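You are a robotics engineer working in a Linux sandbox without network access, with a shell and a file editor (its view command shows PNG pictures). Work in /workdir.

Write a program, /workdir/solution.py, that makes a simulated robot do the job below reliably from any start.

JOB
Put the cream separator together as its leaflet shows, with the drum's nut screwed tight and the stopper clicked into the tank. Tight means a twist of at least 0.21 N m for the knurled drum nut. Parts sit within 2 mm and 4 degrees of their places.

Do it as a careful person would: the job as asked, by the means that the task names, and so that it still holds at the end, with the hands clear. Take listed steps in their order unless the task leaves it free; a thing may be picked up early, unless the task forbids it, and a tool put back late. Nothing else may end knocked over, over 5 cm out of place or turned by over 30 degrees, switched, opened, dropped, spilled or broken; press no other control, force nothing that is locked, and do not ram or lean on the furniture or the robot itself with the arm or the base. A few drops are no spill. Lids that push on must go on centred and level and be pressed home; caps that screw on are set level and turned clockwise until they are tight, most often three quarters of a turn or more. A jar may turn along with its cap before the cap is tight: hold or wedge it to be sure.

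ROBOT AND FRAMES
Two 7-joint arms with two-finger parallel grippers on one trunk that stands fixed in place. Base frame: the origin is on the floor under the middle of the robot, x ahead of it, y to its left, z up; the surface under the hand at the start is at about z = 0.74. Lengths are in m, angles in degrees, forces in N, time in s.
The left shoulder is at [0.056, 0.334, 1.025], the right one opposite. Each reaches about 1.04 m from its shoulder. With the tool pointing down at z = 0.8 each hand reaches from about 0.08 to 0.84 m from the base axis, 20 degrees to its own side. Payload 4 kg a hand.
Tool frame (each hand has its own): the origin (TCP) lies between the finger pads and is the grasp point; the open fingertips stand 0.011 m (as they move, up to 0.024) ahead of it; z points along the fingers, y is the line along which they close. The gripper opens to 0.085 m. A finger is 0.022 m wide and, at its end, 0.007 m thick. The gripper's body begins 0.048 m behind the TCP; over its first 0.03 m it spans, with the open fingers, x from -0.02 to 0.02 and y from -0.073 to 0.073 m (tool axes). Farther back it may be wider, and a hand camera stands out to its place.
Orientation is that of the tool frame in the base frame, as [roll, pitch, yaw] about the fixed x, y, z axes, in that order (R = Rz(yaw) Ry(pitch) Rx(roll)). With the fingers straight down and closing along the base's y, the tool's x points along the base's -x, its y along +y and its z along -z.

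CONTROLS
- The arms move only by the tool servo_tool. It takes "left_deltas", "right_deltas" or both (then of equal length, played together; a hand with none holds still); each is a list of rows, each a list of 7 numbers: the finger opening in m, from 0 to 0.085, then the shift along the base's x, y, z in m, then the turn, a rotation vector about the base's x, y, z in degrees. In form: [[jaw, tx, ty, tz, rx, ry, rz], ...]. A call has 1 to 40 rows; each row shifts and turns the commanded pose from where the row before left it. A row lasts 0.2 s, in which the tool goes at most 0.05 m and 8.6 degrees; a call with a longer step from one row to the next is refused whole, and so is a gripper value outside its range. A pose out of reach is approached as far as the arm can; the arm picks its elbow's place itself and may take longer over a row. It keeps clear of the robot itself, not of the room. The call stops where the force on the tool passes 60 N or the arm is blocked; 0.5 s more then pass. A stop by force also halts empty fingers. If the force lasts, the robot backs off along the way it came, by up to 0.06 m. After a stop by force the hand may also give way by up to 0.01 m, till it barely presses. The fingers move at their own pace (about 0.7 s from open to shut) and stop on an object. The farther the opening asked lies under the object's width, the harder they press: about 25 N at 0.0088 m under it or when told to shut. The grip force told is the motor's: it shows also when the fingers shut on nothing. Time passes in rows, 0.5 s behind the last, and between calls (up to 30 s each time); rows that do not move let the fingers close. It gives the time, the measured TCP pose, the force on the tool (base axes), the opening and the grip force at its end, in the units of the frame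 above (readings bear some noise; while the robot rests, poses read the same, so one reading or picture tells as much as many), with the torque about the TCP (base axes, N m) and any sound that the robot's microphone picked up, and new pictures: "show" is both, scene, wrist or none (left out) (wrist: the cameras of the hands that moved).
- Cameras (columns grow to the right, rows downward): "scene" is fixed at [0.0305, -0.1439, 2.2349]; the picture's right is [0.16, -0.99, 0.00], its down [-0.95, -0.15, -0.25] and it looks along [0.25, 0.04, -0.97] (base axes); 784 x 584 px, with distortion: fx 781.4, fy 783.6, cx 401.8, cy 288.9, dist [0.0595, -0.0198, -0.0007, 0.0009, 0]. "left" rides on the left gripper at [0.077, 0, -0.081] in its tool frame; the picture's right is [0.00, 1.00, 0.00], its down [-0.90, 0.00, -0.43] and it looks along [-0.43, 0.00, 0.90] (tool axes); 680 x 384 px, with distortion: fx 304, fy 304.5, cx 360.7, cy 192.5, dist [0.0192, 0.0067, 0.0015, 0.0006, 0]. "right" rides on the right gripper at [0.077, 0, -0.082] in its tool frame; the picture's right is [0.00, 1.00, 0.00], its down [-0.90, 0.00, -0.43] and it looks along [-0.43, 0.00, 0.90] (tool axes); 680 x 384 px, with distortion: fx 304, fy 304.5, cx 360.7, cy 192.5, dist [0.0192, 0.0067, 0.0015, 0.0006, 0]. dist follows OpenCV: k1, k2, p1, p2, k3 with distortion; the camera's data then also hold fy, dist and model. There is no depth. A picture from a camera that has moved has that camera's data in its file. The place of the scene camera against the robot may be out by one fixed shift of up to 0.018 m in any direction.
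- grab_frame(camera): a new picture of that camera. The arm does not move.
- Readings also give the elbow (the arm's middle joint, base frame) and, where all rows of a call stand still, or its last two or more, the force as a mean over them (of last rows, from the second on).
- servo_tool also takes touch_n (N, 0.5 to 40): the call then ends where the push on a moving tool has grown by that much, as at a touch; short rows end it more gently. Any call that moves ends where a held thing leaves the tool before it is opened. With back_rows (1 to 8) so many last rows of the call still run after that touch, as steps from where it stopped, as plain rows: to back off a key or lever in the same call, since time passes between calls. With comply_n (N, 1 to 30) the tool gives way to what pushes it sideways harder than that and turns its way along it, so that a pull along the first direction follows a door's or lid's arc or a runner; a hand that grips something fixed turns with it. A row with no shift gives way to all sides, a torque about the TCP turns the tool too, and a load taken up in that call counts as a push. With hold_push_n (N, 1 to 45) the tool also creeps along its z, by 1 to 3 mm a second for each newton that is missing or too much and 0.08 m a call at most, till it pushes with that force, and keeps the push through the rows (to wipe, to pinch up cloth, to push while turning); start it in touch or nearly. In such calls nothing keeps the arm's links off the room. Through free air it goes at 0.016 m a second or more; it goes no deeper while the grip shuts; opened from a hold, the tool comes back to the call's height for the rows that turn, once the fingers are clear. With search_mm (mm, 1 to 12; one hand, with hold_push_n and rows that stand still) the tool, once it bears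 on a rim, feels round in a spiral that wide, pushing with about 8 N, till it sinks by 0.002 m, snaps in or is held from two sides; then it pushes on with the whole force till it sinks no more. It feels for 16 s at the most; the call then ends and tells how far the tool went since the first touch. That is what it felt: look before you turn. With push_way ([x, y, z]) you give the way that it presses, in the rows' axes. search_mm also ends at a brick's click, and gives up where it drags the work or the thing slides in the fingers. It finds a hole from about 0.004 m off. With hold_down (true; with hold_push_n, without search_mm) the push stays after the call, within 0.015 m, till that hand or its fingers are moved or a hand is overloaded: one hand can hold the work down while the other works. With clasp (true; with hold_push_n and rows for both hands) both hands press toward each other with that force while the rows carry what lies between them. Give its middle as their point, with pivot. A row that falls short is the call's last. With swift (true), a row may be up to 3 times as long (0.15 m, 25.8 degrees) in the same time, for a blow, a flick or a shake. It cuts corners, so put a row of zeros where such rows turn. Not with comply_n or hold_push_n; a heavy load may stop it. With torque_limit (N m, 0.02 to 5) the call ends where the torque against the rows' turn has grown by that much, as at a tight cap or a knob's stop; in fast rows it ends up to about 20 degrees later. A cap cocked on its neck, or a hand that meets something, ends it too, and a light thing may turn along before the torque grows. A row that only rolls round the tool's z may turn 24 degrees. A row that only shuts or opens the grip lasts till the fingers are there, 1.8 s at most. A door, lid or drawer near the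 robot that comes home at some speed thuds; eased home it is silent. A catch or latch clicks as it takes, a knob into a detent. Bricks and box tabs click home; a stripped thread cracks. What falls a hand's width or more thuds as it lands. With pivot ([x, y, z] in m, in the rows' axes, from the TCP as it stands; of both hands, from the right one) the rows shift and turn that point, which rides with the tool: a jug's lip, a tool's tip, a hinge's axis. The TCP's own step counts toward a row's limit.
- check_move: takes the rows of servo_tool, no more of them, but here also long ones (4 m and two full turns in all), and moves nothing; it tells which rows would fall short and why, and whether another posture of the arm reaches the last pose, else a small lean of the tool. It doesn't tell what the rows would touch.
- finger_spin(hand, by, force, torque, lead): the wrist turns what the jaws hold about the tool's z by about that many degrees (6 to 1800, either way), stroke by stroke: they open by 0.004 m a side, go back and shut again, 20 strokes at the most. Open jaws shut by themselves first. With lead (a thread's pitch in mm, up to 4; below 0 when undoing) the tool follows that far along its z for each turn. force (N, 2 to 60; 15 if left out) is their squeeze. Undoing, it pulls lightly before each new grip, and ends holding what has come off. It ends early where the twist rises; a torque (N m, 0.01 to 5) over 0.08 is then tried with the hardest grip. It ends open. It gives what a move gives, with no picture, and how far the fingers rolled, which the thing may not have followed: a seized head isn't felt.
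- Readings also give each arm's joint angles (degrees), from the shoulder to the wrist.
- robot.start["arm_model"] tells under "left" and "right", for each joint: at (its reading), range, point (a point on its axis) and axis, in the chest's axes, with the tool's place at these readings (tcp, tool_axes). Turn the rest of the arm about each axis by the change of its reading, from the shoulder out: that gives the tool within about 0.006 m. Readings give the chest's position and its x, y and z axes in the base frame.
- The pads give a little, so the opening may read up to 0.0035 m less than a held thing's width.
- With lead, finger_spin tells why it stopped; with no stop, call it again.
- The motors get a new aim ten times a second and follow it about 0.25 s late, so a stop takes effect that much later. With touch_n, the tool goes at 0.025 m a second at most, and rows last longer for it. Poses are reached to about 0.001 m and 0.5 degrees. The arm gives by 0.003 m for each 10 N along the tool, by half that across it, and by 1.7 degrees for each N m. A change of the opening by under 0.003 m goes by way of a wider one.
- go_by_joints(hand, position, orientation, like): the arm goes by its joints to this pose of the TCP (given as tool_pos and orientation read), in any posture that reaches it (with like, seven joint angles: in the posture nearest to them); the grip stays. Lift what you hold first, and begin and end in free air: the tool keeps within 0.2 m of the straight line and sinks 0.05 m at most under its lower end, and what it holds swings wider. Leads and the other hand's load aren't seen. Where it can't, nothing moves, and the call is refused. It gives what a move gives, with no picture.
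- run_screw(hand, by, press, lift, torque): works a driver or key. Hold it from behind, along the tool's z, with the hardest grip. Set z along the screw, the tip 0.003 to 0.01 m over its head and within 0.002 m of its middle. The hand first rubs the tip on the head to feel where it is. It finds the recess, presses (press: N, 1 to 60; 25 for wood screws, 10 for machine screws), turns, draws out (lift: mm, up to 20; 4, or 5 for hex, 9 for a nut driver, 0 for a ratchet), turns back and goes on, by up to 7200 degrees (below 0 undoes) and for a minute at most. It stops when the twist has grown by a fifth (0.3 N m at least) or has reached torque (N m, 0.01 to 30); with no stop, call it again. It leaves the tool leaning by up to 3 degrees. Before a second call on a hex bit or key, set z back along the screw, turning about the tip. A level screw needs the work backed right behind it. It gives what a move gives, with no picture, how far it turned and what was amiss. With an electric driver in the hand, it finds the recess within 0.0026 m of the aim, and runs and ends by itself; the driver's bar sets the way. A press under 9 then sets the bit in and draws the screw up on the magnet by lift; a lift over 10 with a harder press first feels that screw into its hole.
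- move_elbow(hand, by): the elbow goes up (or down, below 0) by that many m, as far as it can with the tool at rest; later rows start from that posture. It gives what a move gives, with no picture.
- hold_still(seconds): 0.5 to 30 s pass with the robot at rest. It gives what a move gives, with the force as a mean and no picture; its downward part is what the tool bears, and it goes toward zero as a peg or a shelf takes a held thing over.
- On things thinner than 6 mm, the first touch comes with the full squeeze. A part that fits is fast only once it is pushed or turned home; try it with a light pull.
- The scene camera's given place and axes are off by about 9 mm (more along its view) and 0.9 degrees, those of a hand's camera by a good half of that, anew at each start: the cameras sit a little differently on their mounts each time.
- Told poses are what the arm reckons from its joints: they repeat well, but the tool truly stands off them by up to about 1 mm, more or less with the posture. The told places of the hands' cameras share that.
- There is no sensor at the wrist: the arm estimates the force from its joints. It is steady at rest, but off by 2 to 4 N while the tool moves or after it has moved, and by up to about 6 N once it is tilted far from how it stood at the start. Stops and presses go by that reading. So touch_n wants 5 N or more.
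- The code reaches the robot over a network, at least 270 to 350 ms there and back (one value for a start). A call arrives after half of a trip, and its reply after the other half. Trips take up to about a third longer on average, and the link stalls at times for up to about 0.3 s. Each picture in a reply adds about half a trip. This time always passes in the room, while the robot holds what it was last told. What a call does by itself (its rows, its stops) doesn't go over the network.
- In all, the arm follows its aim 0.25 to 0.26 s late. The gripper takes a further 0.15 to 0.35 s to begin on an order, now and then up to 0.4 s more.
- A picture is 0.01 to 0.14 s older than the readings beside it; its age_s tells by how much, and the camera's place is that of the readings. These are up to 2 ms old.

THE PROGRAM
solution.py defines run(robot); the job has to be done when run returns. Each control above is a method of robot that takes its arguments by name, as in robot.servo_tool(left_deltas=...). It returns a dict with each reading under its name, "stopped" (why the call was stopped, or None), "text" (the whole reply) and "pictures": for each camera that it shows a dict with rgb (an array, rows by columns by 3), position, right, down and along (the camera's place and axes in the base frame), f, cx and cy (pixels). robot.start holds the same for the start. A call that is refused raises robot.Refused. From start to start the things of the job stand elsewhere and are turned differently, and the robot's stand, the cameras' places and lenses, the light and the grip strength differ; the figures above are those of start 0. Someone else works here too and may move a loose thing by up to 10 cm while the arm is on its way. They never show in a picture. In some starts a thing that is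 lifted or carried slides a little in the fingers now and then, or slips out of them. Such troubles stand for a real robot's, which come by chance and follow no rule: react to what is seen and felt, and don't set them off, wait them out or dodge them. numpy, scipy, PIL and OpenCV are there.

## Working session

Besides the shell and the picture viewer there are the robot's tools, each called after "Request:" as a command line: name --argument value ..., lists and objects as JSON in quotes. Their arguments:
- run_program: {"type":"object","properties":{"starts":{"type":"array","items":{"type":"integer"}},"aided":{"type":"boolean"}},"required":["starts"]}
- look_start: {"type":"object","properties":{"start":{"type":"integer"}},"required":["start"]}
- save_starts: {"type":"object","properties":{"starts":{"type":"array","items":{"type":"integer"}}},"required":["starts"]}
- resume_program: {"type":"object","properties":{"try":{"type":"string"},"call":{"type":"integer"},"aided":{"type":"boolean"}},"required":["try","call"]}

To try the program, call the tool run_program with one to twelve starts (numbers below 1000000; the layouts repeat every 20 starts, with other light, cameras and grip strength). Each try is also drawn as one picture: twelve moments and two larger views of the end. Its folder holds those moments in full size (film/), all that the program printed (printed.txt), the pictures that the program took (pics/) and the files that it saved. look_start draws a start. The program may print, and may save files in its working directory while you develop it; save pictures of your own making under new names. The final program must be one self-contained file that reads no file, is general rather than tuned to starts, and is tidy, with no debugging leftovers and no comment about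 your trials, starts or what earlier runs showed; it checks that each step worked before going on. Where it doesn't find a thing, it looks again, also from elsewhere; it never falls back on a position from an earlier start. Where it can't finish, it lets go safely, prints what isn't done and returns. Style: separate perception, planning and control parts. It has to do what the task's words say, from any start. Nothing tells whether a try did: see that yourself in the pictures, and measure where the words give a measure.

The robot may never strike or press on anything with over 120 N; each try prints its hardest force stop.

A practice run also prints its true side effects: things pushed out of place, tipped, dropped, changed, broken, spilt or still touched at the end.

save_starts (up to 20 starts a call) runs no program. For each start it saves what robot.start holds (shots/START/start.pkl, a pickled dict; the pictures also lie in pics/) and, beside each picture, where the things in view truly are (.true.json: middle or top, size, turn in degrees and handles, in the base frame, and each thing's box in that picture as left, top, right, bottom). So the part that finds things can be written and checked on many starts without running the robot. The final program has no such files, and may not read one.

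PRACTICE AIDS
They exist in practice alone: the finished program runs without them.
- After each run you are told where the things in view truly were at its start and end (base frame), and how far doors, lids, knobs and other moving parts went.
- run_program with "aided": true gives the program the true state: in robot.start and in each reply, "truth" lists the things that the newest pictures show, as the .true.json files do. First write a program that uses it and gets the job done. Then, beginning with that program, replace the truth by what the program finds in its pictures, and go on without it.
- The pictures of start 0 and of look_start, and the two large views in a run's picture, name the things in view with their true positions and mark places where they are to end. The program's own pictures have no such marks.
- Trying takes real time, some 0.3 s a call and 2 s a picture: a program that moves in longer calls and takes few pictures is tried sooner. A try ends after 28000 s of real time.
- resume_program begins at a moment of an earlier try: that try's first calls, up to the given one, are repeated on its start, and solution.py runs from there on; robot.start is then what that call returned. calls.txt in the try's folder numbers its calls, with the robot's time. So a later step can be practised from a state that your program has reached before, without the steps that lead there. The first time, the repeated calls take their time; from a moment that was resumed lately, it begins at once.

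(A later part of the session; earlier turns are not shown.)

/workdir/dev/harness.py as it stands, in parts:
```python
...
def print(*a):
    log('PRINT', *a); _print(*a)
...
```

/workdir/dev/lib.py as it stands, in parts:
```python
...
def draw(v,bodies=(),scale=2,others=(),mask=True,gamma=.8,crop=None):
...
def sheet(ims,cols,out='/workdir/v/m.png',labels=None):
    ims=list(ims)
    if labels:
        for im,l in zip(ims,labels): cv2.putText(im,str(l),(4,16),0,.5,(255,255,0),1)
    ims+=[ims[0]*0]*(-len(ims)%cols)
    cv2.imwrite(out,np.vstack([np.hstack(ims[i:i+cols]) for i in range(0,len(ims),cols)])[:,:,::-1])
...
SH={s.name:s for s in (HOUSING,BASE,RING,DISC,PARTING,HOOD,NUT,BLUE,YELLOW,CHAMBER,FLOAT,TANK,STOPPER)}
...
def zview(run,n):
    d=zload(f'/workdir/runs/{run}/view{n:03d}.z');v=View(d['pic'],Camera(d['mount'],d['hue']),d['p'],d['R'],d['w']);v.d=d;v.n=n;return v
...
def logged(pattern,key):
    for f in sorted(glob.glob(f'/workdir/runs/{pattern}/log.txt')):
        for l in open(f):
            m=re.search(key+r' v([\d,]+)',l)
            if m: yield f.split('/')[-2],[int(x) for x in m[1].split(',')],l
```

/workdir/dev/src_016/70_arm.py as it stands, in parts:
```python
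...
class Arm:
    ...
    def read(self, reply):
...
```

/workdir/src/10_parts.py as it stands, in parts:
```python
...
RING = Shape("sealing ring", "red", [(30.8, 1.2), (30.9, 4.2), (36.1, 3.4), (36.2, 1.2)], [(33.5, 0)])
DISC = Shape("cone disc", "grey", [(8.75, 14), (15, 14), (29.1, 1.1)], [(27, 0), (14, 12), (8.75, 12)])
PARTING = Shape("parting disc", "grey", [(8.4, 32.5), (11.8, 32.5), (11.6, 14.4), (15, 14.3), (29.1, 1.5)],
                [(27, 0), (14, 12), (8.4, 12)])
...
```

Request:
run_program --starts '[60,61,62,63,64,65,66,67]' --aided true

```text
start 60: the program ran to its end; ended at 577 s after 210 calls; force stops 0; side effects: none; picture: runs/017_start60/film.png
truly, at the start (base frame, m): drum base middle [0.546, 0.146, 0.793], turned 11.0 degrees; red sealing ring middle [0.504, 0.342, 0.761], turned -90.0 degrees; cone disc middle [0.314, 0.337, 0.771], turned -90.0 degrees; cone disc middle [0.314, 0.242, 0.771], turned -90.0 degrees; cone disc middle [0.314, 0.147, 0.771], turned -90.0 degrees; cone disc middle [0.404, 0.337, 0.771], turned -90.0 degrees; cone disc middle [0.404, 0.242, 0.771], turned -90.0 degrees; white parting disc middle [0.404, 0.147, 0.781], turned -90.0 degrees; drum hood middle [0.504, 0.242, 0.777], turned -90.0 degrees; blue skim milk spout middle [0.317, -0.256, 0.761], turned -88.0 degrees; yellow cream spout middle [0.484, -0.242, 0.762], turned -88.0 degrees; white float chamber middle [0.431, -0.442, 0.761], turned 99.0 degrees; red float middle [0.289, -0.055, 0.754], turned 82.0 degrees; milk tank middle [0.715, -0.404, 0.79], turned -92.0 degrees; knurled drum nut middle [0.595, 0.028, 0.746], turned 179.0 degrees; tank stopper middle [0.712, -0.15, 0.798], turned -111.0 degrees
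truly, at the end (base frame, m): drum base middle [0.546, 0.146, 0.793], turned 11.0 degrees; red sealing ring middle [0.493, 0.131, 0.762], turned -117.0 degrees; cone disc middle [0.329, 0.305, 0.769], turned -89.0 degrees; cone disc middle [0.378, 0.065, 0.747], turned 63.0 degrees; cone disc middle [0.328, 0.134, 0.77], turned -101.0 degrees; cone disc middle [0.404, 0.337, 0.771], turned -90.0 degrees; cone disc middle [0.404, 0.242, 0.771], turned -90.0 degrees; white parting disc middle [0.434, 0.064, 0.758], turned 152.0 degrees; drum hood middle [0.504, 0.242, 0.777], turned -90.0 degrees; blue skim milk spout middle [0.377, -0.059, 0.791], turned 129.0 degrees; yellow cream spout middle [0.522, -0.188, 0.788], turned -137.0 degrees; white float chamber middle [0.458, -0.259, 0.782], turned 122.0 degrees; red float middle [0.265, -0.106, 0.754], turned -25.0 degrees; milk tank middle [0.683, -0.35, 0.79], turned -85.0 degrees; knurled drum nut middle [0.595, 0.028, 0.746], turned 179.0 degrees; tank stopper middle [0.602, -0.019, 0.753], turned 151.0 degrees

start 61: the program ran to its end; ended at 544 s after 200 calls; force stops 0; side effects: cs skim on the floor; picture: runs/017_start61/film.png
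truly, at the start (base frame, m): drum base middle [0.64, 0.161, 0.793], turned -92.0 degrees; red sealing ring middle [0.646, 0.361, 0.761], turned -92.0 degrees; cone disc middle [0.456, 0.362, 0.771], turned -92.0 degrees; cone disc middle [0.453, 0.267, 0.771], turned -92.0 degrees; cone disc middle [0.45, 0.172, 0.771], turned -92.0 degrees; cone disc middle [0.546, 0.359, 0.771], turned -92.0 degrees; cone disc middle [0.543, 0.264, 0.771], turned -92.0 degrees; white parting disc middle [0.54, 0.169, 0.781], turned -92.0 degrees; drum hood middle [0.643, 0.261, 0.777], turned -92.0 degrees; blue skim milk spout middle [0.446, -0.067, 0.761], turned -95.0 degrees; yellow cream spout middle [0.877, -0.158, 0.762], turned 2.0 degrees; white float chamber middle [0.457, -0.315, 0.761], turned -112.0 degrees; red float middle [0.69, -0.116, 0.754], turned -124.0 degrees; milk tank middle [0.747, -0.345, 0.79], turned -95.0 degrees; knurled drum nut middle [0.43, 0.071, 0.746], turned 5.0 degrees; tank stopper middle [0.585, -0.325, 0.798], turned -98.0 degrees
truly, at the end (base frame, m): drum base middle [0.642, 0.143, 0.793], turned -88.0 degrees; red sealing ring middle [0.614, 0.116, 0.765], turned 168.0 degrees; cone disc middle [0.507, 0.252, 0.77], turned -98.0 degrees; cone disc middle [0.453, 0.267, 0.771], turned -92.0 degrees; cone disc middle [0.551, 0.09, 0.747], turned -155.0 degrees; cone disc middle [0.559, 0.32, 0.756], turned -87.0 degrees; cone disc middle [0.543, 0.264, 0.771], turned -92.0 degrees; white parting disc middle [0.54, 0.17, 0.781], turned -92.0 degrees; drum hood middle [0.648, 0.231, 0.777], turned -92.0 degrees; blue skim milk spout middle [0.324, 0.279, 0.021], turned 65.0 degrees; yellow cream spout middle [0.877, -0.158,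 0.762], turned 2.0 degrees; white float chamber middle [0.508, -0.183, 0.761], turned -92.0 degrees; red float middle [0.69, -0.116, 0.754], turned -124.0 degrees; milk tank middle [0.747, -0.313, 0.79], turned -89.0 degrees; knurled drum nut middle [0.593, 0.008, 0.821], turned 126.0 degrees; tank stopper middle [0.613, -0.389, 0.753], turned -178.0 degrees

start 62: the program ran to its end; ended at 524 s after 189 calls; force stops 0; side effects: cs disc1 on the floor; picture: runs/017_start62/film.png
truly, at the start (base frame, m): drum base middle [0.696, -0.118, 0.784], turned 109.0 degrees; red sealing ring middle [0.552, 0.273, 0.761], turned -91.0 degrees; cone disc middle [0.362, 0.269, 0.771], turned -91.0 degrees; cone disc middle [0.361, 0.174, 0.771], turned -91.0 degrees; cone disc middle [0.36, 0.079, 0.771], turned -91.0 degrees; cone disc middle [0.452, 0.269, 0.771], turned -91.0 degrees; cone disc middle [0.451, 0.174, 0.771], turned -91.0 degrees; white parting disc middle [0.45, 0.079, 0.781], turned -91.0 degrees; drum hood middle [0.551, 0.173, 0.777], turned -91.0 degrees; blue skim milk spout middle [0.377, -0.332, 0.761], turned -87.0 degrees; yellow cream spout middle [0.635, -0.304, 0.762], turned 180.0 degrees; white float chamber middle [0.488, -0.533, 0.761], turned -28.0 degrees; red float middle [0.329, -0.122, 0.754], turned 64.0 degrees; milk tank middle [0.69, -0.476, 0.79], turned 90.0 degrees; knurled drum nut middle [0.4, -0.02, 0.746], turned -81.0 degrees; tank stopper middle [0.441, -0.127, 0.798], turned 35.0 degrees
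truly, at the end (base frame, m): red sealing ring middle [0.533, 0.109, 0.765], turned -102.0 degrees; cone disc middle [0.387, 0.178, 0.771], turned -85.0 degrees; cone disc middle [0.285, -0.106, 0.007], turned 141.0 degrees; cone disc middle [0.4, 0.039, 0.756], turned -85.0 degrees; cone disc middle [0.452, 0.269, 0.771], turned -91.0 degrees; cone disc middle [0.453, 0.173, 0.771], turned -91.0 degrees; white parting disc middle [0.45, 0.079, 0.781], turned -91.0 degrees; drum hood middle [0.551, 0.173, 0.777], turned -91.0 degrees; blue skim milk spout middle [0.377, -0.332, 0.761], turned -87.0 degrees; yellow cream spout middle [0.604, -0.272, 0.762], turned 179.0 degrees; white float chamber middle [0.495, -0.487, 0.761], turned -27.0 degrees; red float middle [0.339, -0.12, 0.754], turned 66.0 degrees; milk tank middle [0.656, -0.389, 0.81], turned 103.0 degrees; knurled drum nut middle [0.4, -0.02, 0.746], turned -81.0 degrees; tank stopper middle [0.364, -0.151, 0.753], turned 123.0 degrees; drying board middle [0.461, 0.174, 0.76], turned -91.0 degrees

start 63: the program ran to its end; ended at 483 s after 170 calls; force stops 0; side effects: none; picture: runs/017_start63/film.png
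truly, at the start (base frame, m): drum base middle [0.628, 0.166, 0.793], turned -133.0 degrees; red sealing ring middle [0.631, 0.405, 0.761], turned -91.0 degrees; cone disc middle [0.441, 0.405, 0.771], turned -91.0 degrees; cone disc middle [0.438, 0.31, 0.771], turned -91.0 degrees; cone disc middle [0.436, 0.215, 0.771], turned -91.0 degrees; cone disc middle [0.531, 0.403, 0.771], turned -91.0 degrees; cone disc middle [0.528, 0.308, 0.771], turned -91.0 degrees; white parting disc middle [0.526, 0.213, 0.781], turned -91.0 degrees; drum hood middle [0.628, 0.305, 0.777], turned -91.0 degrees; blue skim milk spout middle [0.473, -0.186, 0.761], turned -95.0 degrees; yellow cream spout middle [0.635, -0.184, 0.762], turned -83.0 degrees; white float chamber middle [0.455, -0.409, 0.761], turned 149.0 degrees; red float middle [0.431, 0.018, 0.754], turned -5.0 degrees; milk tank middle [0.839, -0.189, 0.79], turned 15.0 degrees; knurled drum nut middle [0.464, -0.05, 0.746], turned 169.0 degrees; tank stopper middle [0.721, -0.354, 0.798], turned -35.0 degrees
truly, at the end (base frame, m): drum base middle [0.628, 0.166, 0.793], turned -133.0 degrees; red sealing ring middle [0.631, 0.206, 0.768], turned -108.0 degrees; cone disc middle [0.582, 0.119, 0.747], turned -155.0 degrees; cone disc middle [0.447, 0.295, 0.77], turned -93.0 degrees; cone disc middle [0.486, 0.162, 0.756], turned -92.0 degrees; cone disc middle [0.531, 0.403, 0.771], turned -91.0 degrees; cone disc middle [0.528, 0.308, 0.771], turned -91.0 degrees; white parting disc middle [0.56, 0.115, 0.763], turned -106.0 degrees; drum hood middle [0.628, 0.305, 0.777], turned -91.0 degrees; blue skim milk spout middle [0.483, -0.189, 0.761], turned -94.0 degrees; yellow cream spout middle [0.572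, -0.168, 0.788], turned -78.0 degrees; white float chamber middle [0.455, -0.409, 0.761], turned 149.0 degrees; red float middle [0.601, 0.011, 0.829], turned -16.0 degrees; milk tank middle [0.839, -0.189, 0.79], turned 15.0 degrees; knurled drum nut middle [0.464, -0.05, 0.746], turned 169.0 degrees; tank stopper middle [0.697, -0.256, 0.798], turned -32.0 degrees

start 64: the program ran to its end; ended at 510 s after 182 calls; force stops 0; side effects: none; picture: runs/017_start64/film.png
truly, at the start (base frame, m): drum base middle [0.483, 0.11, 0.793], turned -71.0 degrees; red sealing ring middle [0.501, 0.353, 0.761], turned -91.0 degrees; cone disc middle [0.311, 0.353, 0.771], turned -91.0 degrees; cone disc middle [0.308, 0.258, 0.771], turned -91.0 degrees; cone disc middle [0.306, 0.163, 0.771], turned -91.0 degrees; cone disc middle [0.401, 0.35, 0.771], turned -91.0 degrees; cone disc middle [0.398, 0.255, 0.771], turned -91.0 degrees; white parting disc middle [0.396, 0.16, 0.781], turned -91.0 degrees; drum hood middle [0.499, 0.231, 0.777], turned -92.0 degrees; blue skim milk spout middle [0.399, -0.218, 0.761], turned -2.0 degrees; yellow cream spout middle [0.754, -0.136, 0.762], turned -5.0 degrees; white float chamber middle [0.326, -0.449, 0.761], turned -91.0 degrees; red float middle [0.356, -0.08, 0.754], turned -114.0 degrees; milk tank middle [0.519, -0.445, 0.79], turned 80.0 degrees; knurled drum nut middle [0.31, 0.012, 0.746], turned -47.0 degrees; tank stopper middle [0.555, -0.172, 0.798], turned -98.0 degrees
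truly, at the end (base frame, m): drum base middle [0.485, 0.072, 0.789], turned -74.0 degrees; red sealing ring middle [0.488, 0.234, 0.781], turned -101.0 degrees; cone disc middle [0.306, 0.163, 0.771], turned -91.0 degrees; cone disc middle [0.398, 0.255, 0.771], turned -91.0 degrees; white parting disc middle [0.481, -0.031, 0.831], turned -115.0 degrees; drum hood middle [0.499, 0.231, 0.777], turned -92.0 degrees; blue skim milk spout middle [0.415, -0.16, 0.761], turned 5.0 degrees; yellow cream spout middle [0.754, -0.136, 0.762], turned -5.0 degrees; white float chamber middle [0.475, -0.218, 0.782], turned -98.0 degrees; red float middle [0.357, -0.075, 0.754], turned -173.0 degrees; milk tank middle [0.519, -0.445, 0.79], turned 80.0 degrees; knurled drum nut middle [0.31, 0.012, 0.746], turned -47.0 degrees; tank stopper middle [0.615, -0.18, 0.753], turned -139.0 degrees; separator leaflet middle [0.707, 0.256, 0.873], turned -85.0 degrees

start 65: the program ran to its end; ended at 484 s after 175 calls; force stops 0; side effects: none; picture: runs/017_start65/film.png
truly, at the start (base frame, m): drum base middle [0.448, 0.062, 0.784], turned -120.0 degrees; red sealing ring middle [0.592, 0.41, 0.761], turned -92.0 degrees; cone disc middle [0.402, 0.412, 0.771], turned -92.0 degrees; cone disc middle [0.399, 0.317, 0.771], turned -92.0 degrees; cone disc middle [0.396, 0.222, 0.771], turned -92.0 degrees; cone disc middle [0.492, 0.409, 0.771], turned -92.0 degrees; cone disc middle [0.489, 0.314, 0.771], turned -92.0 degrees; white parting disc middle [0.486, 0.219, 0.781], turned -92.0 degrees; drum hood middle [0.631, 0.24, 0.777], turned -93.0 degrees; blue skim milk spout middle [0.403, -0.206, 0.761], turned -112.0 degrees; yellow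 cream spout middle [0.579, -0.245, 0.762], turned -93.0 degrees; white float chamber middle [0.43, -0.4, 0.761], turned -93.0 degrees; red float middle [0.734, -0.152, 0.754], turned -156.0 degrees; milk tank middle [0.743, -0.368, 0.79], turned -88.0 degrees; knurled drum nut middle [0.36, 0.012, 0.746], turned 149.0 degrees; tank stopper middle [0.437, -0.052, 0.798], turned -113.0 degrees
truly, at the end (base frame, m): drum base middle [0.448, 0.062, 0.784], turned -120.0 degrees; red sealing ring middle [0.59, 0.3, 0.751], turned -107.0 degrees; cone disc middle [0.458, 0.267, 0.756], turned 127.0 degrees; cone disc middle [0.519, 0.116, 0.747], turned -141.0 degrees; cone disc middle [0.52, 0.117, 0.75], turned -97.0 degrees; cone disc middle [0.492, 0.409, 0.771], turned -92.0 degrees; cone disc middle [0.49, 0.314, 0.771], turned -92.0 degrees; white parting disc middle [0.487, 0.217, 0.781], turned -91.0 degrees; drum hood middle [0.627, 0.215, 0.777], turned -94.0 degrees; blue skim milk spout middle [0.422, -0.194, 0.761], turned -127.0 degrees; yellow cream spout middle [0.579, -0.245, 0.762], turned -94.0 degrees; white float chamber middle [0.518, -0.167, 0.805], turned -58.0 degrees; red float middle [0.734, -0.152, 0.754], turned -156.0 degrees; milk tank middle [0.743, -0.368, 0.79], turned -88.0 degrees; knurled drum nut middle [0.399, 0.012, 0.746], turned 136.0 degrees; tank stopper middle [0.448, -0.048, 0.798], turned -122.0 degrees

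start 66: the program ran to its end; ended at 548 s after 204 calls; force stops 0; side effects: none; picture: runs/017_start66/film.png
truly, at the start (base frame, m): drum base middle [0.569, 0.177, 0.793], turned 97.0 degrees; red sealing ring middle [0.543, 0.41, 0.761], turned -80.0 degrees; cone disc middle [0.356, 0.373, 0.771], turned -80.0 degrees; cone disc middle [0.372, 0.28, 0.771], turned -80.0 degrees; cone disc middle [0.388, 0.186, 0.771], turned -80.0 degrees; cone disc middle [0.445, 0.388, 0.771], turned -80.0 degrees; cone disc middle [0.461, 0.294, 0.771], turned -80.0 degrees; white parting disc middle [0.477, 0.201, 0.781], turned -80.0 degrees; drum hood middle [0.56, 0.311, 0.777], turned -80.0 degrees; blue skim milk spout middle [0.386, -0.124, 0.761], turned -73.0 degrees; yellow cream spout middle [0.731, -0.112, 0.762], turned 11.0 degrees; white float chamber middle [0.388, -0.404, 0.761], turned 26.0 degrees; red float middle [0.455, 0.079, 0.754], turned 77.0 degrees; milk tank middle [0.736, -0.401, 0.79], turned -172.0 degrees; knurled drum nut middle [0.388, 0.052, 0.746], turned -102.0 degrees; tank stopper middle [0.761, -0.251, 0.798], turned -124.0 degrees
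truly, at the end (base frame, m): drum base middle [0.569, 0.177, 0.793], turned 97.0 degrees; red sealing ring middle [0.55, 0.164, 0.797], turned -77.0 degrees; cone disc middle [0.356, 0.373, 0.771], turned -80.0 degrees; cone disc middle [0.375, 0.273, 0.772], turned -93.0 degrees; cone disc middle [0.434, 0.129, 0.754], turned -91.0 degrees; cone disc middle [0.445, 0.388, 0.771], turned -80.0 degrees; cone disc middle [0.471, 0.261, 0.762], turned 117.0 degrees; white parting disc middle [0.483, 0.185, 0.779], turned -80.0 degrees; drum hood middle [0.52, 0.009, 0.844], turned 69.0 degrees; blue skim milk spout middle [0.386, -0.124, 0.761], turned -73.0 degrees; yellow cream spout middle [0.744, -0.094, 0.762], turned -8.0 degrees; white float chamber middle [0.403, -0.377, 0.761], turned 31.0 degrees; red float middle [0.461, 0.087, 0.754], turned 80.0 degrees; milk tank middle [0.736, -0.401, 0.79], turned -172.0 degrees; knurled drum nut middle [0.388, 0.052, 0.746], turned -102.0 degrees; tank stopper middle [0.744, -0.228, 0.798], turned -121.0 degrees

start 67: the program ran to its end; ended at 624 s after 231 calls; force stops 0; side effects: none; picture: runs/017_start67/film.png
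truly, at the start (base frame, m): drum base middle [0.63, 0.095, 0.793], turned 6.0 degrees; red sealing ring middle [0.595, 0.34, 0.761], turned -90.0 degrees; cone disc middle [0.405, 0.335, 0.771], turned -90.0 degrees; cone disc middle [0.405, 0.24, 0.771], turned -90.0 degrees; cone disc middle [0.405, 0.145, 0.771], turned -90.0 degrees; cone disc middle [0.495, 0.335, 0.771], turned -90.0 degrees; cone disc middle [0.495, 0.24, 0.771], turned -90.0 degrees; white parting disc middle [0.495, 0.145, 0.781], turned -90.0 degrees; drum hood middle [0.624, 0.226, 0.777], turned -138.0 degrees; blue skim milk spout middle [0.442, -0.2, 0.761], turned -81.0 degrees; yellow cream spout middle [0.762, -0.23, 0.762], turned -2.0 degrees; white float chamber middle [0.478, -0.441, 0.761], turned 93.0 degrees; red float middle [0.406, -0.003, 0.754], turned -104.0 degrees; milk tank middle [0.697, -0.414, 0.79], turned -88.0 degrees; knurled drum nut middle [0.717, -0.088, 0.746], turned 113.0 degrees; tank stopper middle [0.579, -0.263, 0.798], turned -98.0 degrees
truly, at the end (base frame, m): drum base middle [0.689, 0.097, 0.763], turned -119.0 degrees; red sealing ring middle [0.593, 0.075, 0.749], turned -110.0 degrees; cone disc middle [0.426, 0.296, 0.756], turned -89.0 degrees; cone disc middle [0.442, 0.122, 0.76], turned -9.0 degrees; cone disc middle [0.453, 0.08, 0.754], turned -53.0 degrees; cone disc middle [0.495, 0.335, 0.771], turned -90.0 degrees; cone disc middle [0.495, 0.24, 0.771], turned -90.0 degrees; white parting disc middle [0.507, 0.034, 0.758], turned -98.0 degrees; drum hood middle [0.612, 0.145, 0.777], turned -138.0 degrees; blue skim milk spout middle [0.472, -0.155, 0.761], turned -87.0 degrees; yellow cream spout middle [0.68, -0.224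, 0.762], turned 0.0 degrees; white float chamber middle [0.463, -0.271, 0.772], turned 105.0 degrees; red float middle [0.468, -0.115, 0.754], turned -39.0 degrees; milk tank middle [0.58, -0.193, 0.827], turned -7.0 degrees; knurled drum nut middle [0.717, -0.088, 0.746], turned 113.0 degrees; tank stopper middle [0.589, -0.339, 0.753], turned 177.0 degrees
```

```bash
cd /workdir; grep -h -E "DROP|setback|LOST|Trace" runs/017_start*/log.txt | cut -c10- | sort -t'|' -k2,2 | cut -c1-130
```

```text
 setback not there
 setback not there
 setback there is no clear way for the hand
 setback there is no clear way for the hand
 setback there is no clear way for the hand
 setback there is no clear way for the hand
 setback there is no clear way for the hand
 DROP v49,50,51,52,53,54 | blue spout | 464.0 -35.0 910.0 | 387.0 -67.0 791.0 | 69 0.698 0.885
 DROP v55,56,57,58,59,60 | blue spout | 473.0 -151.0 807.0 | 484.0 -189.0 761.0 | 0 0.74 0.782
 DROP v63,64,65 | blue spout | 536.0 38.0 890.0 | 324.0 279.0 21.0 | 0 0.0 0.042
 DROP v69,70,71,72,73,74 | blue spout | 452.0 -122.0 866.0 | 475.0 -159.0 761.0 | 0 0.74 0.782
 DROP v27,28,29,30,31,32 | cone disc | 345.0 113.0 841.0 | 328.0 134.0 770.0 | 32 0.743 0.797
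 DROP v27,28,29,30,31,32 | cone disc | 397.0 239.0 839.0 | 375.0 273.0 772.0 | 37 0.744 0.801
 DROP v27,28,29,30,31,32 | cone disc | 465.0 269.0 837.0 | 447.0 295.0 770.0 | 32 0.743 0.797
 DROP v27,28,29,30,31,32 | cone disc | 508.0 135.0 879.0 | 520.0 114.0 747.0 | 0 0.74 0.754
 DROP v28,29,30,31,32,33 | cone disc | 414.0 27.0 853.0 | 400.0 39.0 756.0 | 0 0.749 0.763
 DROP v34,35,36,37,38,39 | cone disc | 347.0 189.0 846.0 | 339.0 208.0 756.0 | 0 0.749 0.763
 DROP v34,35,36,37,38,39 | cone disc | 391.0 115.0 866.0 | 396.0 115.0 775.0 | 49 0.747 0.804
 DROP v34,35,36,37,38,39 | cone disc | 452.0 109.0 865.0 | 434.0 128.0 754.0 | 14 0.739 0.769
 DROP v34,35,36,37,38,39 | cone disc | 486.0 114.0 866.0 | 478.0 124.0 777.0 | 61 0.739 0.816
 DROP v34,35,36,37,38,39 | cone disc | 491.0 158.0 850.0 | 486.0 162.0 756.0 | 0 0.749 0.763
 DROP v34,35,36,37,38,39 | cone disc | 522.0 230.0 859.0 | 507.0 252.0 770.0 | 32 0.743 0.797
 DROP v34,35,36,37,38,39 | cone disc | 531.0 69.0 891.0 | 520.0 117.0 750.0 | 0 0.743 0.757
 DROP v35,36,37,38,39,40 | cone disc | 412.0 165.0 851.0 | 394.0 181.0 770.0 | 32 0.747 0.794
 DROP v41,42,43,44,45,46 | cone disc | 462.0 88.0 853.0 | 454.0 85.0 755.0 | 17 0.737 0.773
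 DROP v41,42,43,44,45,46 | cone disc | 482.0 216.0 849.0 | 476.0 224.0 778.0 | 61 0.747 0.808
 DROP v41,42,43,44,45,46 | cone disc | 493.0 211.0 870.0 | 458.0 267.0 756.0 | 180 0.749 0.763
 DROP v41,42,43,44,45,46 | cone disc | 567.0 280.0 846.0 | 559.0 320.0 756.0 | 0 0.749 0.763
 DROP v41,42,43,44,45,46 | cone disc | 582.0 117.0 891.0 | 580.0 121.0 747.0 | 0 0.74 0.754
 DROP v42,43,44,45,46,47 | cone disc | 490.0 -24.0 893.0 | 387.0 178.0 771.0 | 33 0.749 0.792
 DROP v43,44,45,46,47,48 | cone disc | 445.0 139.0 874.0 | 450.0 151.0 756.0 | 0 0.749 0.763
 DROP v48,49,50,51,52,53 | cone disc | 440.0 263.0 842.0 | 426.0 296.0 756.0 | 0 0.749 0.763
 DROP v48,49,50,51,52,53 | cone disc | 622.0 20.0 910.0 | 538.0 104.0 752.0 | 157 0.73 0.775
 DROP v20,21,22,23,24,25 | drum base | 482.0 82.0 849.0 | 485.0 72.0 789.0 | 9 0.738 0.839
 DROP v20,21,22,23,24,25 | drum base | 608.0 27.0 914.0 | 689.0 97.0 763.0 | 112 0.707 0.818
 DROP v20,21,22,23,24,25 | drum base | 639.0 133.0 849.0 | 642.0 143.0 793.0 | 0 0.749 0.837
 DROP v48,49,50,51,52,53 | drum hood | 622.0 196.0 830.0 | 627.0 215.0 777.0 | 0 0.749 0.806
 DROP v55,56,57,58,59,60 | drum hood | 538.0 55.0 920.0 | 520.0 9.0 844.0 | 122 0.79 0.898
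 DROP v62,63,64,65,66,67 | drum hood | 609.0 123.0 852.0 | 612.0 145.0 777.0 | 0 0.749 0.806
 DROP v55,56,57,58,59,60 | drum nut | 429.0 11.0 837.0 | 399.0 12.0 746.0 | 0 0.74 0.753
 DROP v56,57,58,59,60,61 | drum nut | 596.0 21.0 898.0 | 593.0 8.0 821.0 | 180 0.815 0.828
 DROP v63,64,65,66,67,68 | float | 355.0 -118.0 837.0 | 339.0 -120.0 754.0 | 0 0.74 0.768
 DROP v63,64,65,66,67,68 | float | 380.0 -72.0 834.0 | 357.0 -75.0 754.0 | 0 0.74 0.768
 DROP v69,70,71,72,73,74 | float | 621.0 11.0 952.0 | 601.0 11.0 829.0 | 0 0.815 0.843
 DROP v71,72,73,74,75,76 | float | 350.0 -50.0 851.0 | 265.0 -106.0 754.0 | 136 0.722 0.786
 DROP v76,77,78,79,80,81 | float | 465.0 70.0 901.0 | 461.0 87.0 754.0 | 0 0.74 0.768
 DROP v90,91,92,93,94,95 | float | 546.0 -32.0 927.0 | 468.0 -115.0 754.0 | 136 0.722 0.786
 DROP v56,57,58,59,60,61 | float chamber | 497.0 -485.0 816.0 | 495.0 -487.0 761.0 | 0 0.74 0.783
 DROP v64,65,66,67,68,69 | float chamber | 453.0 -248.0 864.0 | 458.0 -259.0 782.0 | 24 0.732 0.832
 DROP v64,65,66,67,68,69 | float chamber | 531.0 -139.0 884.0 | 518.0 -167.0 805.0 | 2 0.781 0.83
 DROP v67,68,69,70,71,72 | float chamber | 532.0 -187.0 852.0 | 508.0 -183.0 761.0 | 0 0.74 0.783
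 DROP v69,70,71,72,73,74 | float chamber | 402.0 -363.0 813.0 | 403.0 -377.0 761.0 | 0 0.74 0.783
 DROP v83,84,85,86,87,88 | float chamber | 495.0 -218.0 891.0 | 482.0 -254.0 773.0 | 12 0.736 0.809
 DROP v70,71,72,73,74,75 | milk tank | 650.0 -377.0 844.0 | 656.0 -389.0 810.0 | 27 0.722 0.897
 DROP v74,75,76,77,78,79 | milk tank | 735.0 -298.0 822.0 | 747.0 -313.0 790.0 | 0 0.74 0.84
 DROP v78,79,80,81,82,83 | milk tank | 674.0 -338.0 832.0 | 683.0 -350.0 790.0 | 0 0.74 0.84
 DROP v97,98,99,100,101,102 | milk tank | 604.0 -80.0 949.0 | 580.0 -193.0 827.0 | 17 0.746 0.907
 DROP v42,43,44,45,46,47 | parting disc | 445.0 55.0 871.0 | 434.0 64.0 758.0 | 120 0.717 0.798
 DROP v48,49,50,51,52,53 | parting disc | 490.0 157.0 844.0 | 483.0 185.0 779.0 | 36 0.745 0.812
 DROP v48,49,50,51,52,53 | parting disc | 573.0 124.0 864.0 | 560.0 115.0 763.0 | 15 0.737 0.789
 DROP v50,51,52,53,54,55 | parting disc | 477.0 -25.0 909.0 | 478.0 -30.0 831.0 | 0 0.815 0.848
 DROP v55,56,57,58,59,60 | parting disc | 578.0 -26.0 909.0 | 507.0 34.0 758.0 | 120 0.717 0.798
 DROP v20,21,22,23,24,25 | sealing ring | 494.0 135.0 873.0 | 493.0 131.0 762.0 | 18 0.745 0.78
 DROP v20,21,22,23,24,25 | sealing ring | 537.0 127.0 889.0 | 550.0 164.0 797.0 | 70 0.749 0.845
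 DROP v20,21,22,23,24,25 | sealing ring | 589.0 294.0 848.0 | 590.0 300.0 751.0 | 0 0.749 0.754
 DROP v20,21,22,23,24,25 | sealing ring | 632.0 191.0 873.0 | 631.0 206.0 768.0 | 29 0.746 0.791
 DROP v21,22,23,24,25,26 | sealing ring | 543.0 92.0 868.0 | 533.0 109.0 765.0 | 23 0.747 0.784
 DROP v27,28,29,30,31,32 | sealing ring | 494.0 205.0 857.0 | 488.0 234.0 781.0 | 19 0.766 0.796
 DROP v27,28,29,30,31,32 | sealing ring | 587.0 40.0 898.0 | 593.0 75.0 749.0 | 10 0.738 0.759
 DROP v27,28,29,30,31,32 | sealing ring | 634.0 26.0 914.0 | 614.0 116.0 765.0 | 138 0.735 0.796
 DROP v70,71,72,73,74,75 | stopper | 495.0 -62.0 1010.0 | 615.0 -180.0 753.0 | 93 0.733 0.774
 DROP v71,72,73,74,75,76 | stopper | 462.0 -41.0 843.0 | 448.0 -48.0 798.0 | 0 0.74 0.857
 DROP v76,77,78,79,80,81 | stopper | 696.0 -256.0 867.0 | 697.0 -256.0 798.0 | 0 0.74 0.857
 DROP v77,78,79,80,81,82 | stopper | 475.0 -113.0 909.0 | 364.0 -151.0 753.0 | 93 0.73 0.776
 DROP v81,82,83,84,85,86 | stopper | 590.0 -287.0 829.0 | 613.0 -389.0 753.0 | 93 0.73 0.777
 DROP v83,84,85,86,87,88 | stopper | 735.0 -222.0 829.0 | 744.0 -228.0 798.0 | 0 0.74 0.857
 DROP v85,86,87,88,89,90 | stopper | 640.0 -116.0 880.0 | 602.0 -19.0 753.0 | 93 0.728 0.779
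 DROP v49,50,51,52,53,54 | yellow spout | 632.0 -249.0 830.0 | 605.0 -276.0 762.0 | 0 0.74 0.785
 DROP v57,58,59,60,61,62 | yellow spout | 482.0 -108.0 904.0 | 506.0 -203.0 788.0 | 90 0.693 0.883
 DROP v62,63,64,65,66,67 | yellow spout | 608.0 -81.0 934.0 | 572.0 -168.0 788.0 | 29 0.735 0.84
 DROP v62,63,64,65,66,67 | yellow spout | 652.0 -57.0 892.0 | 744.0 -94.0 762.0 | 0 0.74 0.785
 DROP v76,77,78,79,80,81 | yellow spout | 626.0 -155.0 859.0 | 678.0 -181.0 762.0 | 0 0.74 0.785
```

```bash
cd /workdir; export OMP_NUM_THREADS=1 OPENBLAS_NUM_THREADS=1
cat > dev/dl.py <<'E'
exec(open('/workdir/dev/lib.py').read())
def drops(pat='017_*'):
    o=[]
    for run,ns,l in logged(pat,'DROP'):
        f=l.split('|')
        if len(f)<5: continue
        o.append(dict(run=run,ns=ns,shape=SH[f[1].strip()],where=np.array(f[2].split(),float)/1000,c=np.array(f[3].split(),float)/1000,tilt=float(f[4].split()[0])))
    return o
E
cat > /tmp/t.py <<'E'
exec(open('/workdir/dev/dl.py').read())
D=[d for d in drops() if d['tilt']>3 and len(d['ns'])==6 and d['shape'] in (DISC,RING,PARTING)];D.sort(key=lambda d:d['shape'].name)
ims=[];L=[]
for d in D:
    v=zview(d['run'],d['ns'][4]);ims.append(draw(v,(),2,crop=(d['c'],130),mask=False));L.append(f"{d['run'][-2:]} {d['ns'][0]} t{d['tilt']:.0f}")
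sheet(ims,6,labels=L);print(len(D))
E
python /tmp/t.py
```

```text
24
```

View /workdir/v/m.png

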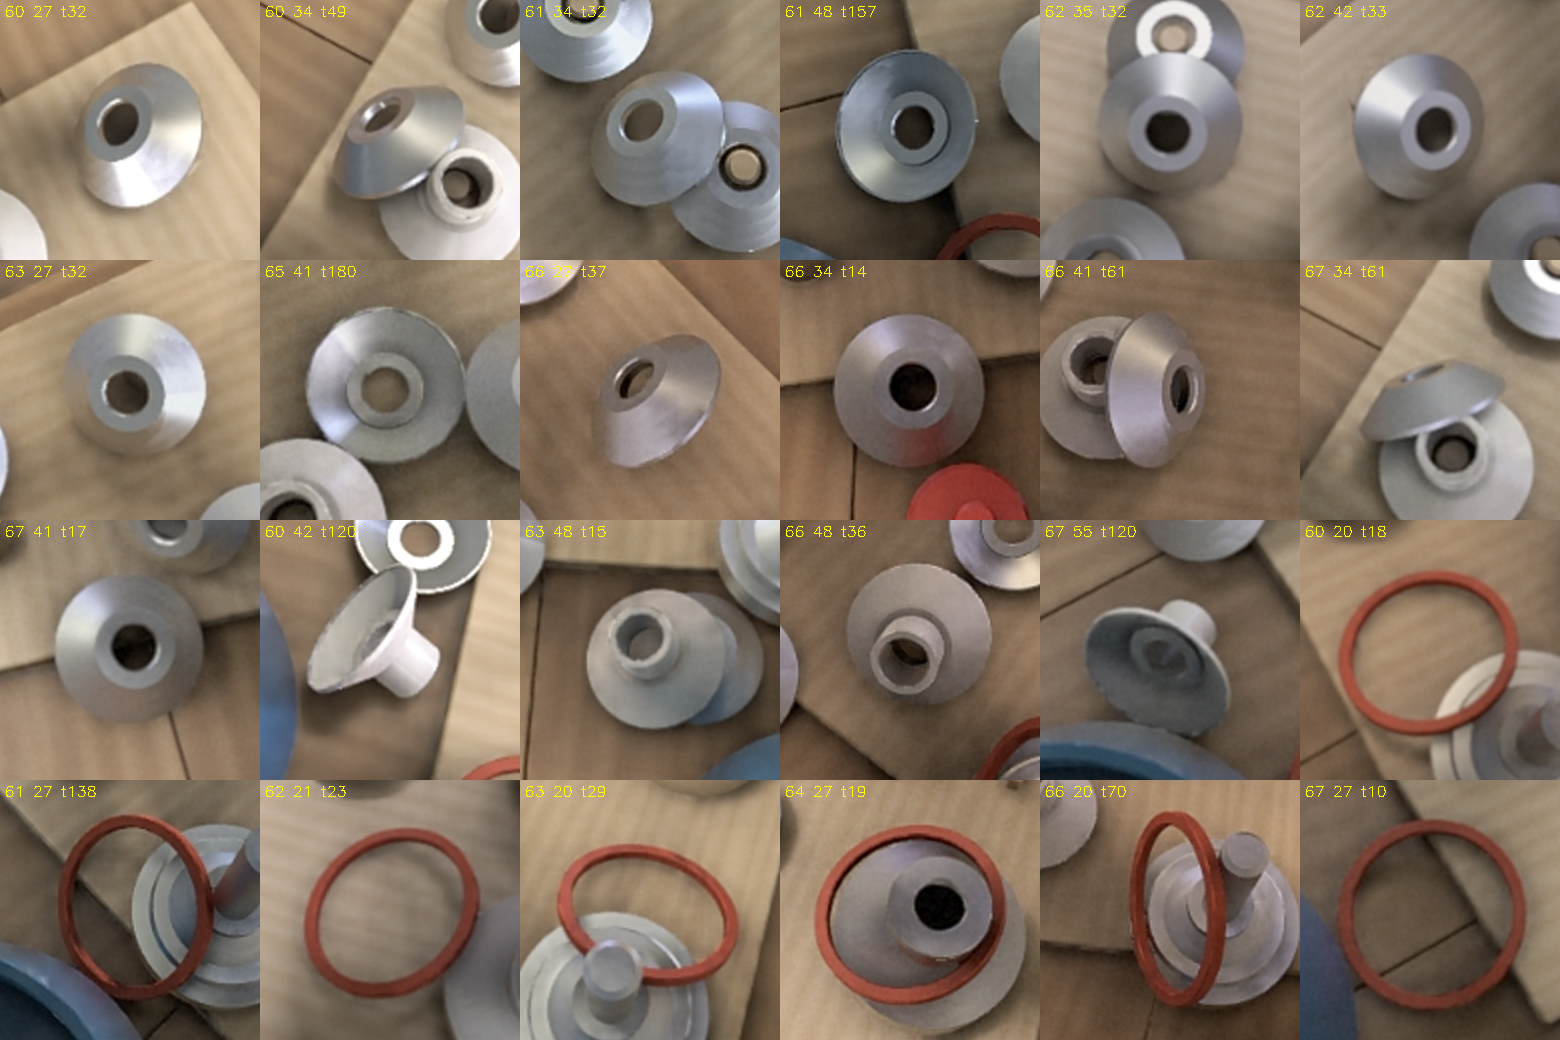

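```bash
cd /workdir; grep -B3 -A3 -E "LOST|left the tool" runs/01[56]_start*/log.txt | cut -c6-230 | head -70
```

```text
016_start16/log.txt-124   360 find_held v40 cone disc [535.2   9.8 916.7] tilt8.1 yaw-14.3 m0.75 err[ 1.7 -1.4  1.7] ttilt9 dhand[-1.1  0.1 -1.3] w56.4 ref[-0.5  0.1 -0.3]m0.70
016_start16/log.txt-128   365 find_held v41 cone disc [535.    9.6 915.4] tilt0.8 yaw-15.0 m0.82 err[ 2.1 -1.3  1.4] ttilt1 dhand[ 0.2  0.2 -0.1] w56.4 ref[-0.5  0.2 -0.5]m0.68
016_start16/log.txt-132   374     servo_tool left {'touch_n': 6} [537.1   7.  861.9] w56.4 stopped in row 24 (left hand): the force on the tool changed by as much as was asked; the commanded pose now l
016_start16/log.txt:133   390     servo_tool left {'hold_push_n': 8, 'search_mm': 4} [536.4   0.2 858.1] w54.0 stopped in row 3 (left hand): the held thing left the tool; the commanded pose is now the measured one the left to
016_start16/log.txt-134   392     servo_tool left {'touch_n': 6} [536.5   0.1 858.1] w54.0 stopped in row 4 (left hand): the force on the tool changed by as much as was asked; the commanded pose now li
016_start16/log.txt-134   392 lower False from [-0.3 -0.  72.6] to [-0.2 -7.3  5.2] q3 25
016_start16/log.txt:135   393     servo_tool left {} [536.7  -0.6 887.2] w52.1 stopped in row 4 (left hand): the held thing left the tool; the commanded pose is now the measured one
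016_start16/log.txt:136   395 LOST w52.1 [536.2   7.8 925.1] chest axes: [[1.0, 0.0, 0.0], [0.0, 1.0, 0.0], [0.0, 0.0, 1.0]]
016_start16/log.txt-136   395 PRINT cone disc: it is no longer between the fingers; trying again
016_start16/log.txt-137   397 jaw 75 w75.1 [536.2   7.7 925. ] f [ 0.5 -0.3 -1.3]
016_start16/log.txt-141   410 find cone disc 3v 

016_start18/log.txt-289   894 lower False from [ 0.2 -0.2 69.8] to [ 0.2 -0.6  6. ] q3 11
016_start18/log.txt-291   897 find_held v94 cone disc [483.  -40.3 916.4] tilt0.4 yaw-45.2 m0.74 err[-1.   0.6  2.4] ttilt1 dhand[ 0.5  0.1 -0.5] w56.5 ref[0.3 0.1 0.2]m0.70
016_start18/log.txt-295   906     servo_tool left {'touch_n': 6} [484.9 -40.  864.9] w56.5 stopped in row 24 (left hand): the force on the tool changed by as much as was asked; the commanded pose now l
016_start18/log.txt:296   916     servo_tool left {'hold_push_n': 8, 'search_mm': 4} [482.3 -35.1 862.6] w54.7 stopped in row 3 (left hand): the held thing left the tool; the commanded pose is now the measured one the left to
016_start18/log.txt-297   917     servo_tool left {'touch_n': 6} [482.1 -36.  862.1] w55.1 stopped in row 3 (left hand): the force on the tool changed by as much as was asked; the commanded pose now li
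016_start18/log.txt-297   917 lower True from [ 0.6 -0.3 68.9] to [-1.8  3.   3.5] q3 8
016_start18/log.txt-298   919 jaw 75 w74.9 [482.  -35.7 861.9] f [ 0.7  1.3 -0.2]

016_start18/log.txt-369  1269 choose blue spout left cost1.3 lean0 yaw207>90 to[484.2 -40.1 828. ]
016_start18/log.txt-370  1275 refind v108 blue spout [ 337.3 -211.   740.4] tilt0.0 yaw-108.1 m0.79 err[0.4 0.2 0.4] ttilt0 yerr-0.1 d[-0.5  0.5  0.4]
016_start18/log.txt-373  1281 jaw 0 w4.0 [ 310.  -157.6  791.1] f [ 0.   1.2 -1.9]
016_start18/log.txt:374  1284     servo_tool left {} [ 310.1 -157.6  851.1] w0.0 stopped in row 7 (left hand): the held thing left the tool; the commanded pose is now the measured one
016_start18/log.txt:374  1284 LOST w0.0 [ 310.1 -157.6  851.1] stopped in row 7 (left hand): the held thing left the tool; the commanded pose is now the measured one
016_start18/log.txt-374  1284 PRINT blue spout: it is no longer between the fingers; trying again
016_start18/log.txt-375  1285 jaw 20 w20.2 [ 310.1 -157.5  850.9] f [ 1.1  1.1 -0.6]
016_start18/log.txt-379  1298 find blue spout 3v [ 336.  -205.1  740. ]m0.84

016_start18/log.txt-445  1441 choose milk tank right cost0.8 lean0 yaw240>-75 to[484.2 -40.1 937. ]
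016_start18/log.txt-447  1448 refind v125 milk tank [ 594.9 -426.2  740.3] tilt0.0 yaw-0.0 m0.79 err[ 0.9 -1.2  0.3] ttilt0 d[ 0.4 -0.1  0.3]
016_start18/log.txt-455  1459 jaw 0 w2.5 [ 517.6 -381.8  826.2] f [-2.1 -1.5  2.5]
016_start18/log.txt:457  1464     servo_tool right {} [ 480.5 -280.1  991.8] w0.0 stopped in row 9 (right hand): the held thing left the tool; the commanded pose is now the measured one
016_start18/log.txt:457  1464 LOST w0.0 [ 480.5 -280.1  991.8] stopped in row 9 (right hand): the held thing left the tool; the commanded pose is now the measured one
016_start18/log.txt-457  1464 PRINT milk tank: it is no longer between the fingers; trying again
016_start18/log.txt-458  1466 jaw 24 w24.1 [ 481.  -282.   989.9] f [-1.3  0.6  2.1]
016_start18/log.txt-462  1478 find milk tank 3v [ 580.6 -399.4  740. ]m0.85

016_start19/log.txt-115   327 lower False from [ 0.3 -0.5 69.1] to [ 1.  -0.4  5.2] q3 28
016_start19/log.txt-117   331 find_held v39 cone disc [483.2 -40.8 916.1] tilt0.2 yaw-45.2 m0.72 err[ 0.2 -0.8  2.1] ttilt1 dhand[ 0.4 -0.2 -0.1] w57.0 ref[0.2 0.1 0.3]m0.74
016_start19/log.txt-119   338     servo_tool left {'touch_n': 6} [484.4 -40.1 865.1] w56.7 stopped in row 24 (left hand): the force on the tool changed by as much as was asked; the commanded pose now l
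016_start19/log.txt:120   350     servo_tool left {'hold_push_n': 8, 'search_mm': 4} [490.1 -40.5 862. ] w55.3 stopped in row 3 (left hand): the held thing left the tool; the commanded pose is now the measured one the left to
016_start19/log.txt-121   351     servo_tool left {'touch_n': 6} [490.2 -40.7 861.8] w55.3 stopped in row 4 (left hand): the force on the tool changed by as much as was asked; the commanded pose now li
016_start19/log.txt-121   351 lower True from [-0.1  0.3 69.6] to [ 6.2 -0.6  2.8] q3 26
016_start19/log.txt-122   353 jaw 75 w75.6 [490.2 -40.6 861.8] f [-1.6 -1.2 -1.4]

016_start19/log.txt-138   386 lower False from [ 0.3 -0.3 65.6] to [-0.2  0.3  6.1] q3 18
016_start19/log.txt-140   390 find_held v43 cone disc [483.7 -41.  916.4] tilt0.2 yaw-29.8 m0.70 err[-0.3 -1.   2.4] ttilt1 dhand[ 0.2  0.1 -0.4] w56.3 ref[0.1 0.3 0.2]m0.73
016_start19/log.txt-143   398     servo_tool left {'touch_n': 6} [482.9 -39.4 867.8] w56.3 stopped in row 24 (left hand): the force on the tool changed by as much as was asked; the commanded pose now l
016_start19/log.txt:144   413     servo_tool left {'hold_push_n': 8, 'search_mm': 4} [478.6 -37.7 864.4] w54.9 stopped in row 3 (left hand): the held thing left the tool; the commanded pose is now the measured one the left to
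016_start19/log.txt-145   415     servo_tool left {'touch_n': 6} [478.8 -37.8 863.9] w54.9 stopped in row 4 (left hand): the force on the tool changed by as much as was asked; the commanded pose now li
016_start19/log.txt-145   415 lower True from [-0.3 -0.3 65.6] to [-4.3  0.9  2.2] q3 16
016_start19/log.txt-146   416 jaw 75 w75.6 [478.5 -37.8 863.6] f [-1.9 -0.7 -1.3]

016_start19/log.txt-180   494 choose drum nut left cost0.4 lean-0 yaw135>150 to[483.8 -40.4 891. ]
016_start19/log.txt-181   498 refind v52 drum nut [257.8  27.  740. ] tilt0.0 yaw0.0 m0.74 err[-0.2 -0.   0.5] ttilt0 d[ 1.   0.5 -0. ]
016_start19/log.txt-187   508 jaw 0 w28.3 [258.2  26.7 765.1] f [-1.7 -0.4 -0.5]
016_start19/log.txt:189   511     servo_tool left {} [258.4  26.7 825.8] w0.0 stopped in row 1 (left hand): the held thing left the tool; the commanded pose is now the measured one
016_start19/log.txt:189   511 LOST w0.0 [258.4  26.7 825.8] stopped in row 1 (left hand): the held thing left the tool; the commanded pose is now the measured one
016_start19/log.txt-189   511 PRINT drum nut: it is no longer between the fingers; trying again
016_start19/log.txt-190   513 jaw 50 w50.0 [258.3  26.7 826. ] f [-0.7 -0.5 -1.5]
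016_start19/log.txt-193   520     go_by_joints left {} [246.8  43.8 999.4] w85.1 

016_start19/log.txt-263   883 choose float chamber right cost0.7 lean0 yaw-75>-15 to[483.8 -40.4 901. ]
016_start19/log.txt-264   890 refind v68 float chamber [ 355.1 -474.9  740.3] tilt0.0 yaw-0.0 m0.70 err[0.1 0.1 0.8] ttilt0 d[0.2 1.5 0.3]
016_start19/log.txt-270   900 jaw 0 w4.9 [ 413.1 -459.5  784.8] f [-2.   0.4 -0.6]
016_start19/log.txt:272   907 LOST w19.2 [501.   16.  994.1] chest axes: [[1.0, 0.0001, 0.0005], [-0.0001, 1.0, 0.0002], [-0.0005, -0.0002, 1.0]]
016_start19/log.txt-272   907 PRINT float chamber: it is no longer between the fingers; trying again
016_start19/log.txt-273   910     servo_tool right {} [ 501.5   17.4 1002.4] w19.9  heard: thud
016_start19/log.txt-273   910 jaw 20 w19.9 [ 501.5   17.4 1002.4] f [-1.7 -0.7 -1.2]
```

```bash
cd /workdir; export OMP_NUM_THREADS=1 OPENBLAS_NUM_THREADS=1
cat > /tmp/t.py <<'E'
exec(open('/workdir/dev/dl.py').read())
D=[d for d in drops() if (d['tilt']>1 or d['c'][2]>.81) and len(d['ns'])==6 and d['shape'] not in (DISC,RING,PARTING)];D.sort(key=lambda d:d['shape'].name)
ims=[];L=[]
for d in D:
    v=zview(d['run'],d['ns'][1]);ims.append(draw(v,(),1,crop=(d['c'],130),mask=False));L.append(f"{d['run'][-2:]} {d['ns'][0]} t{d['tilt']:.0f}")
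sheet(ims,6,labels=L);print(len(D))
E
python /tmp/t.py
```

```text
19
```

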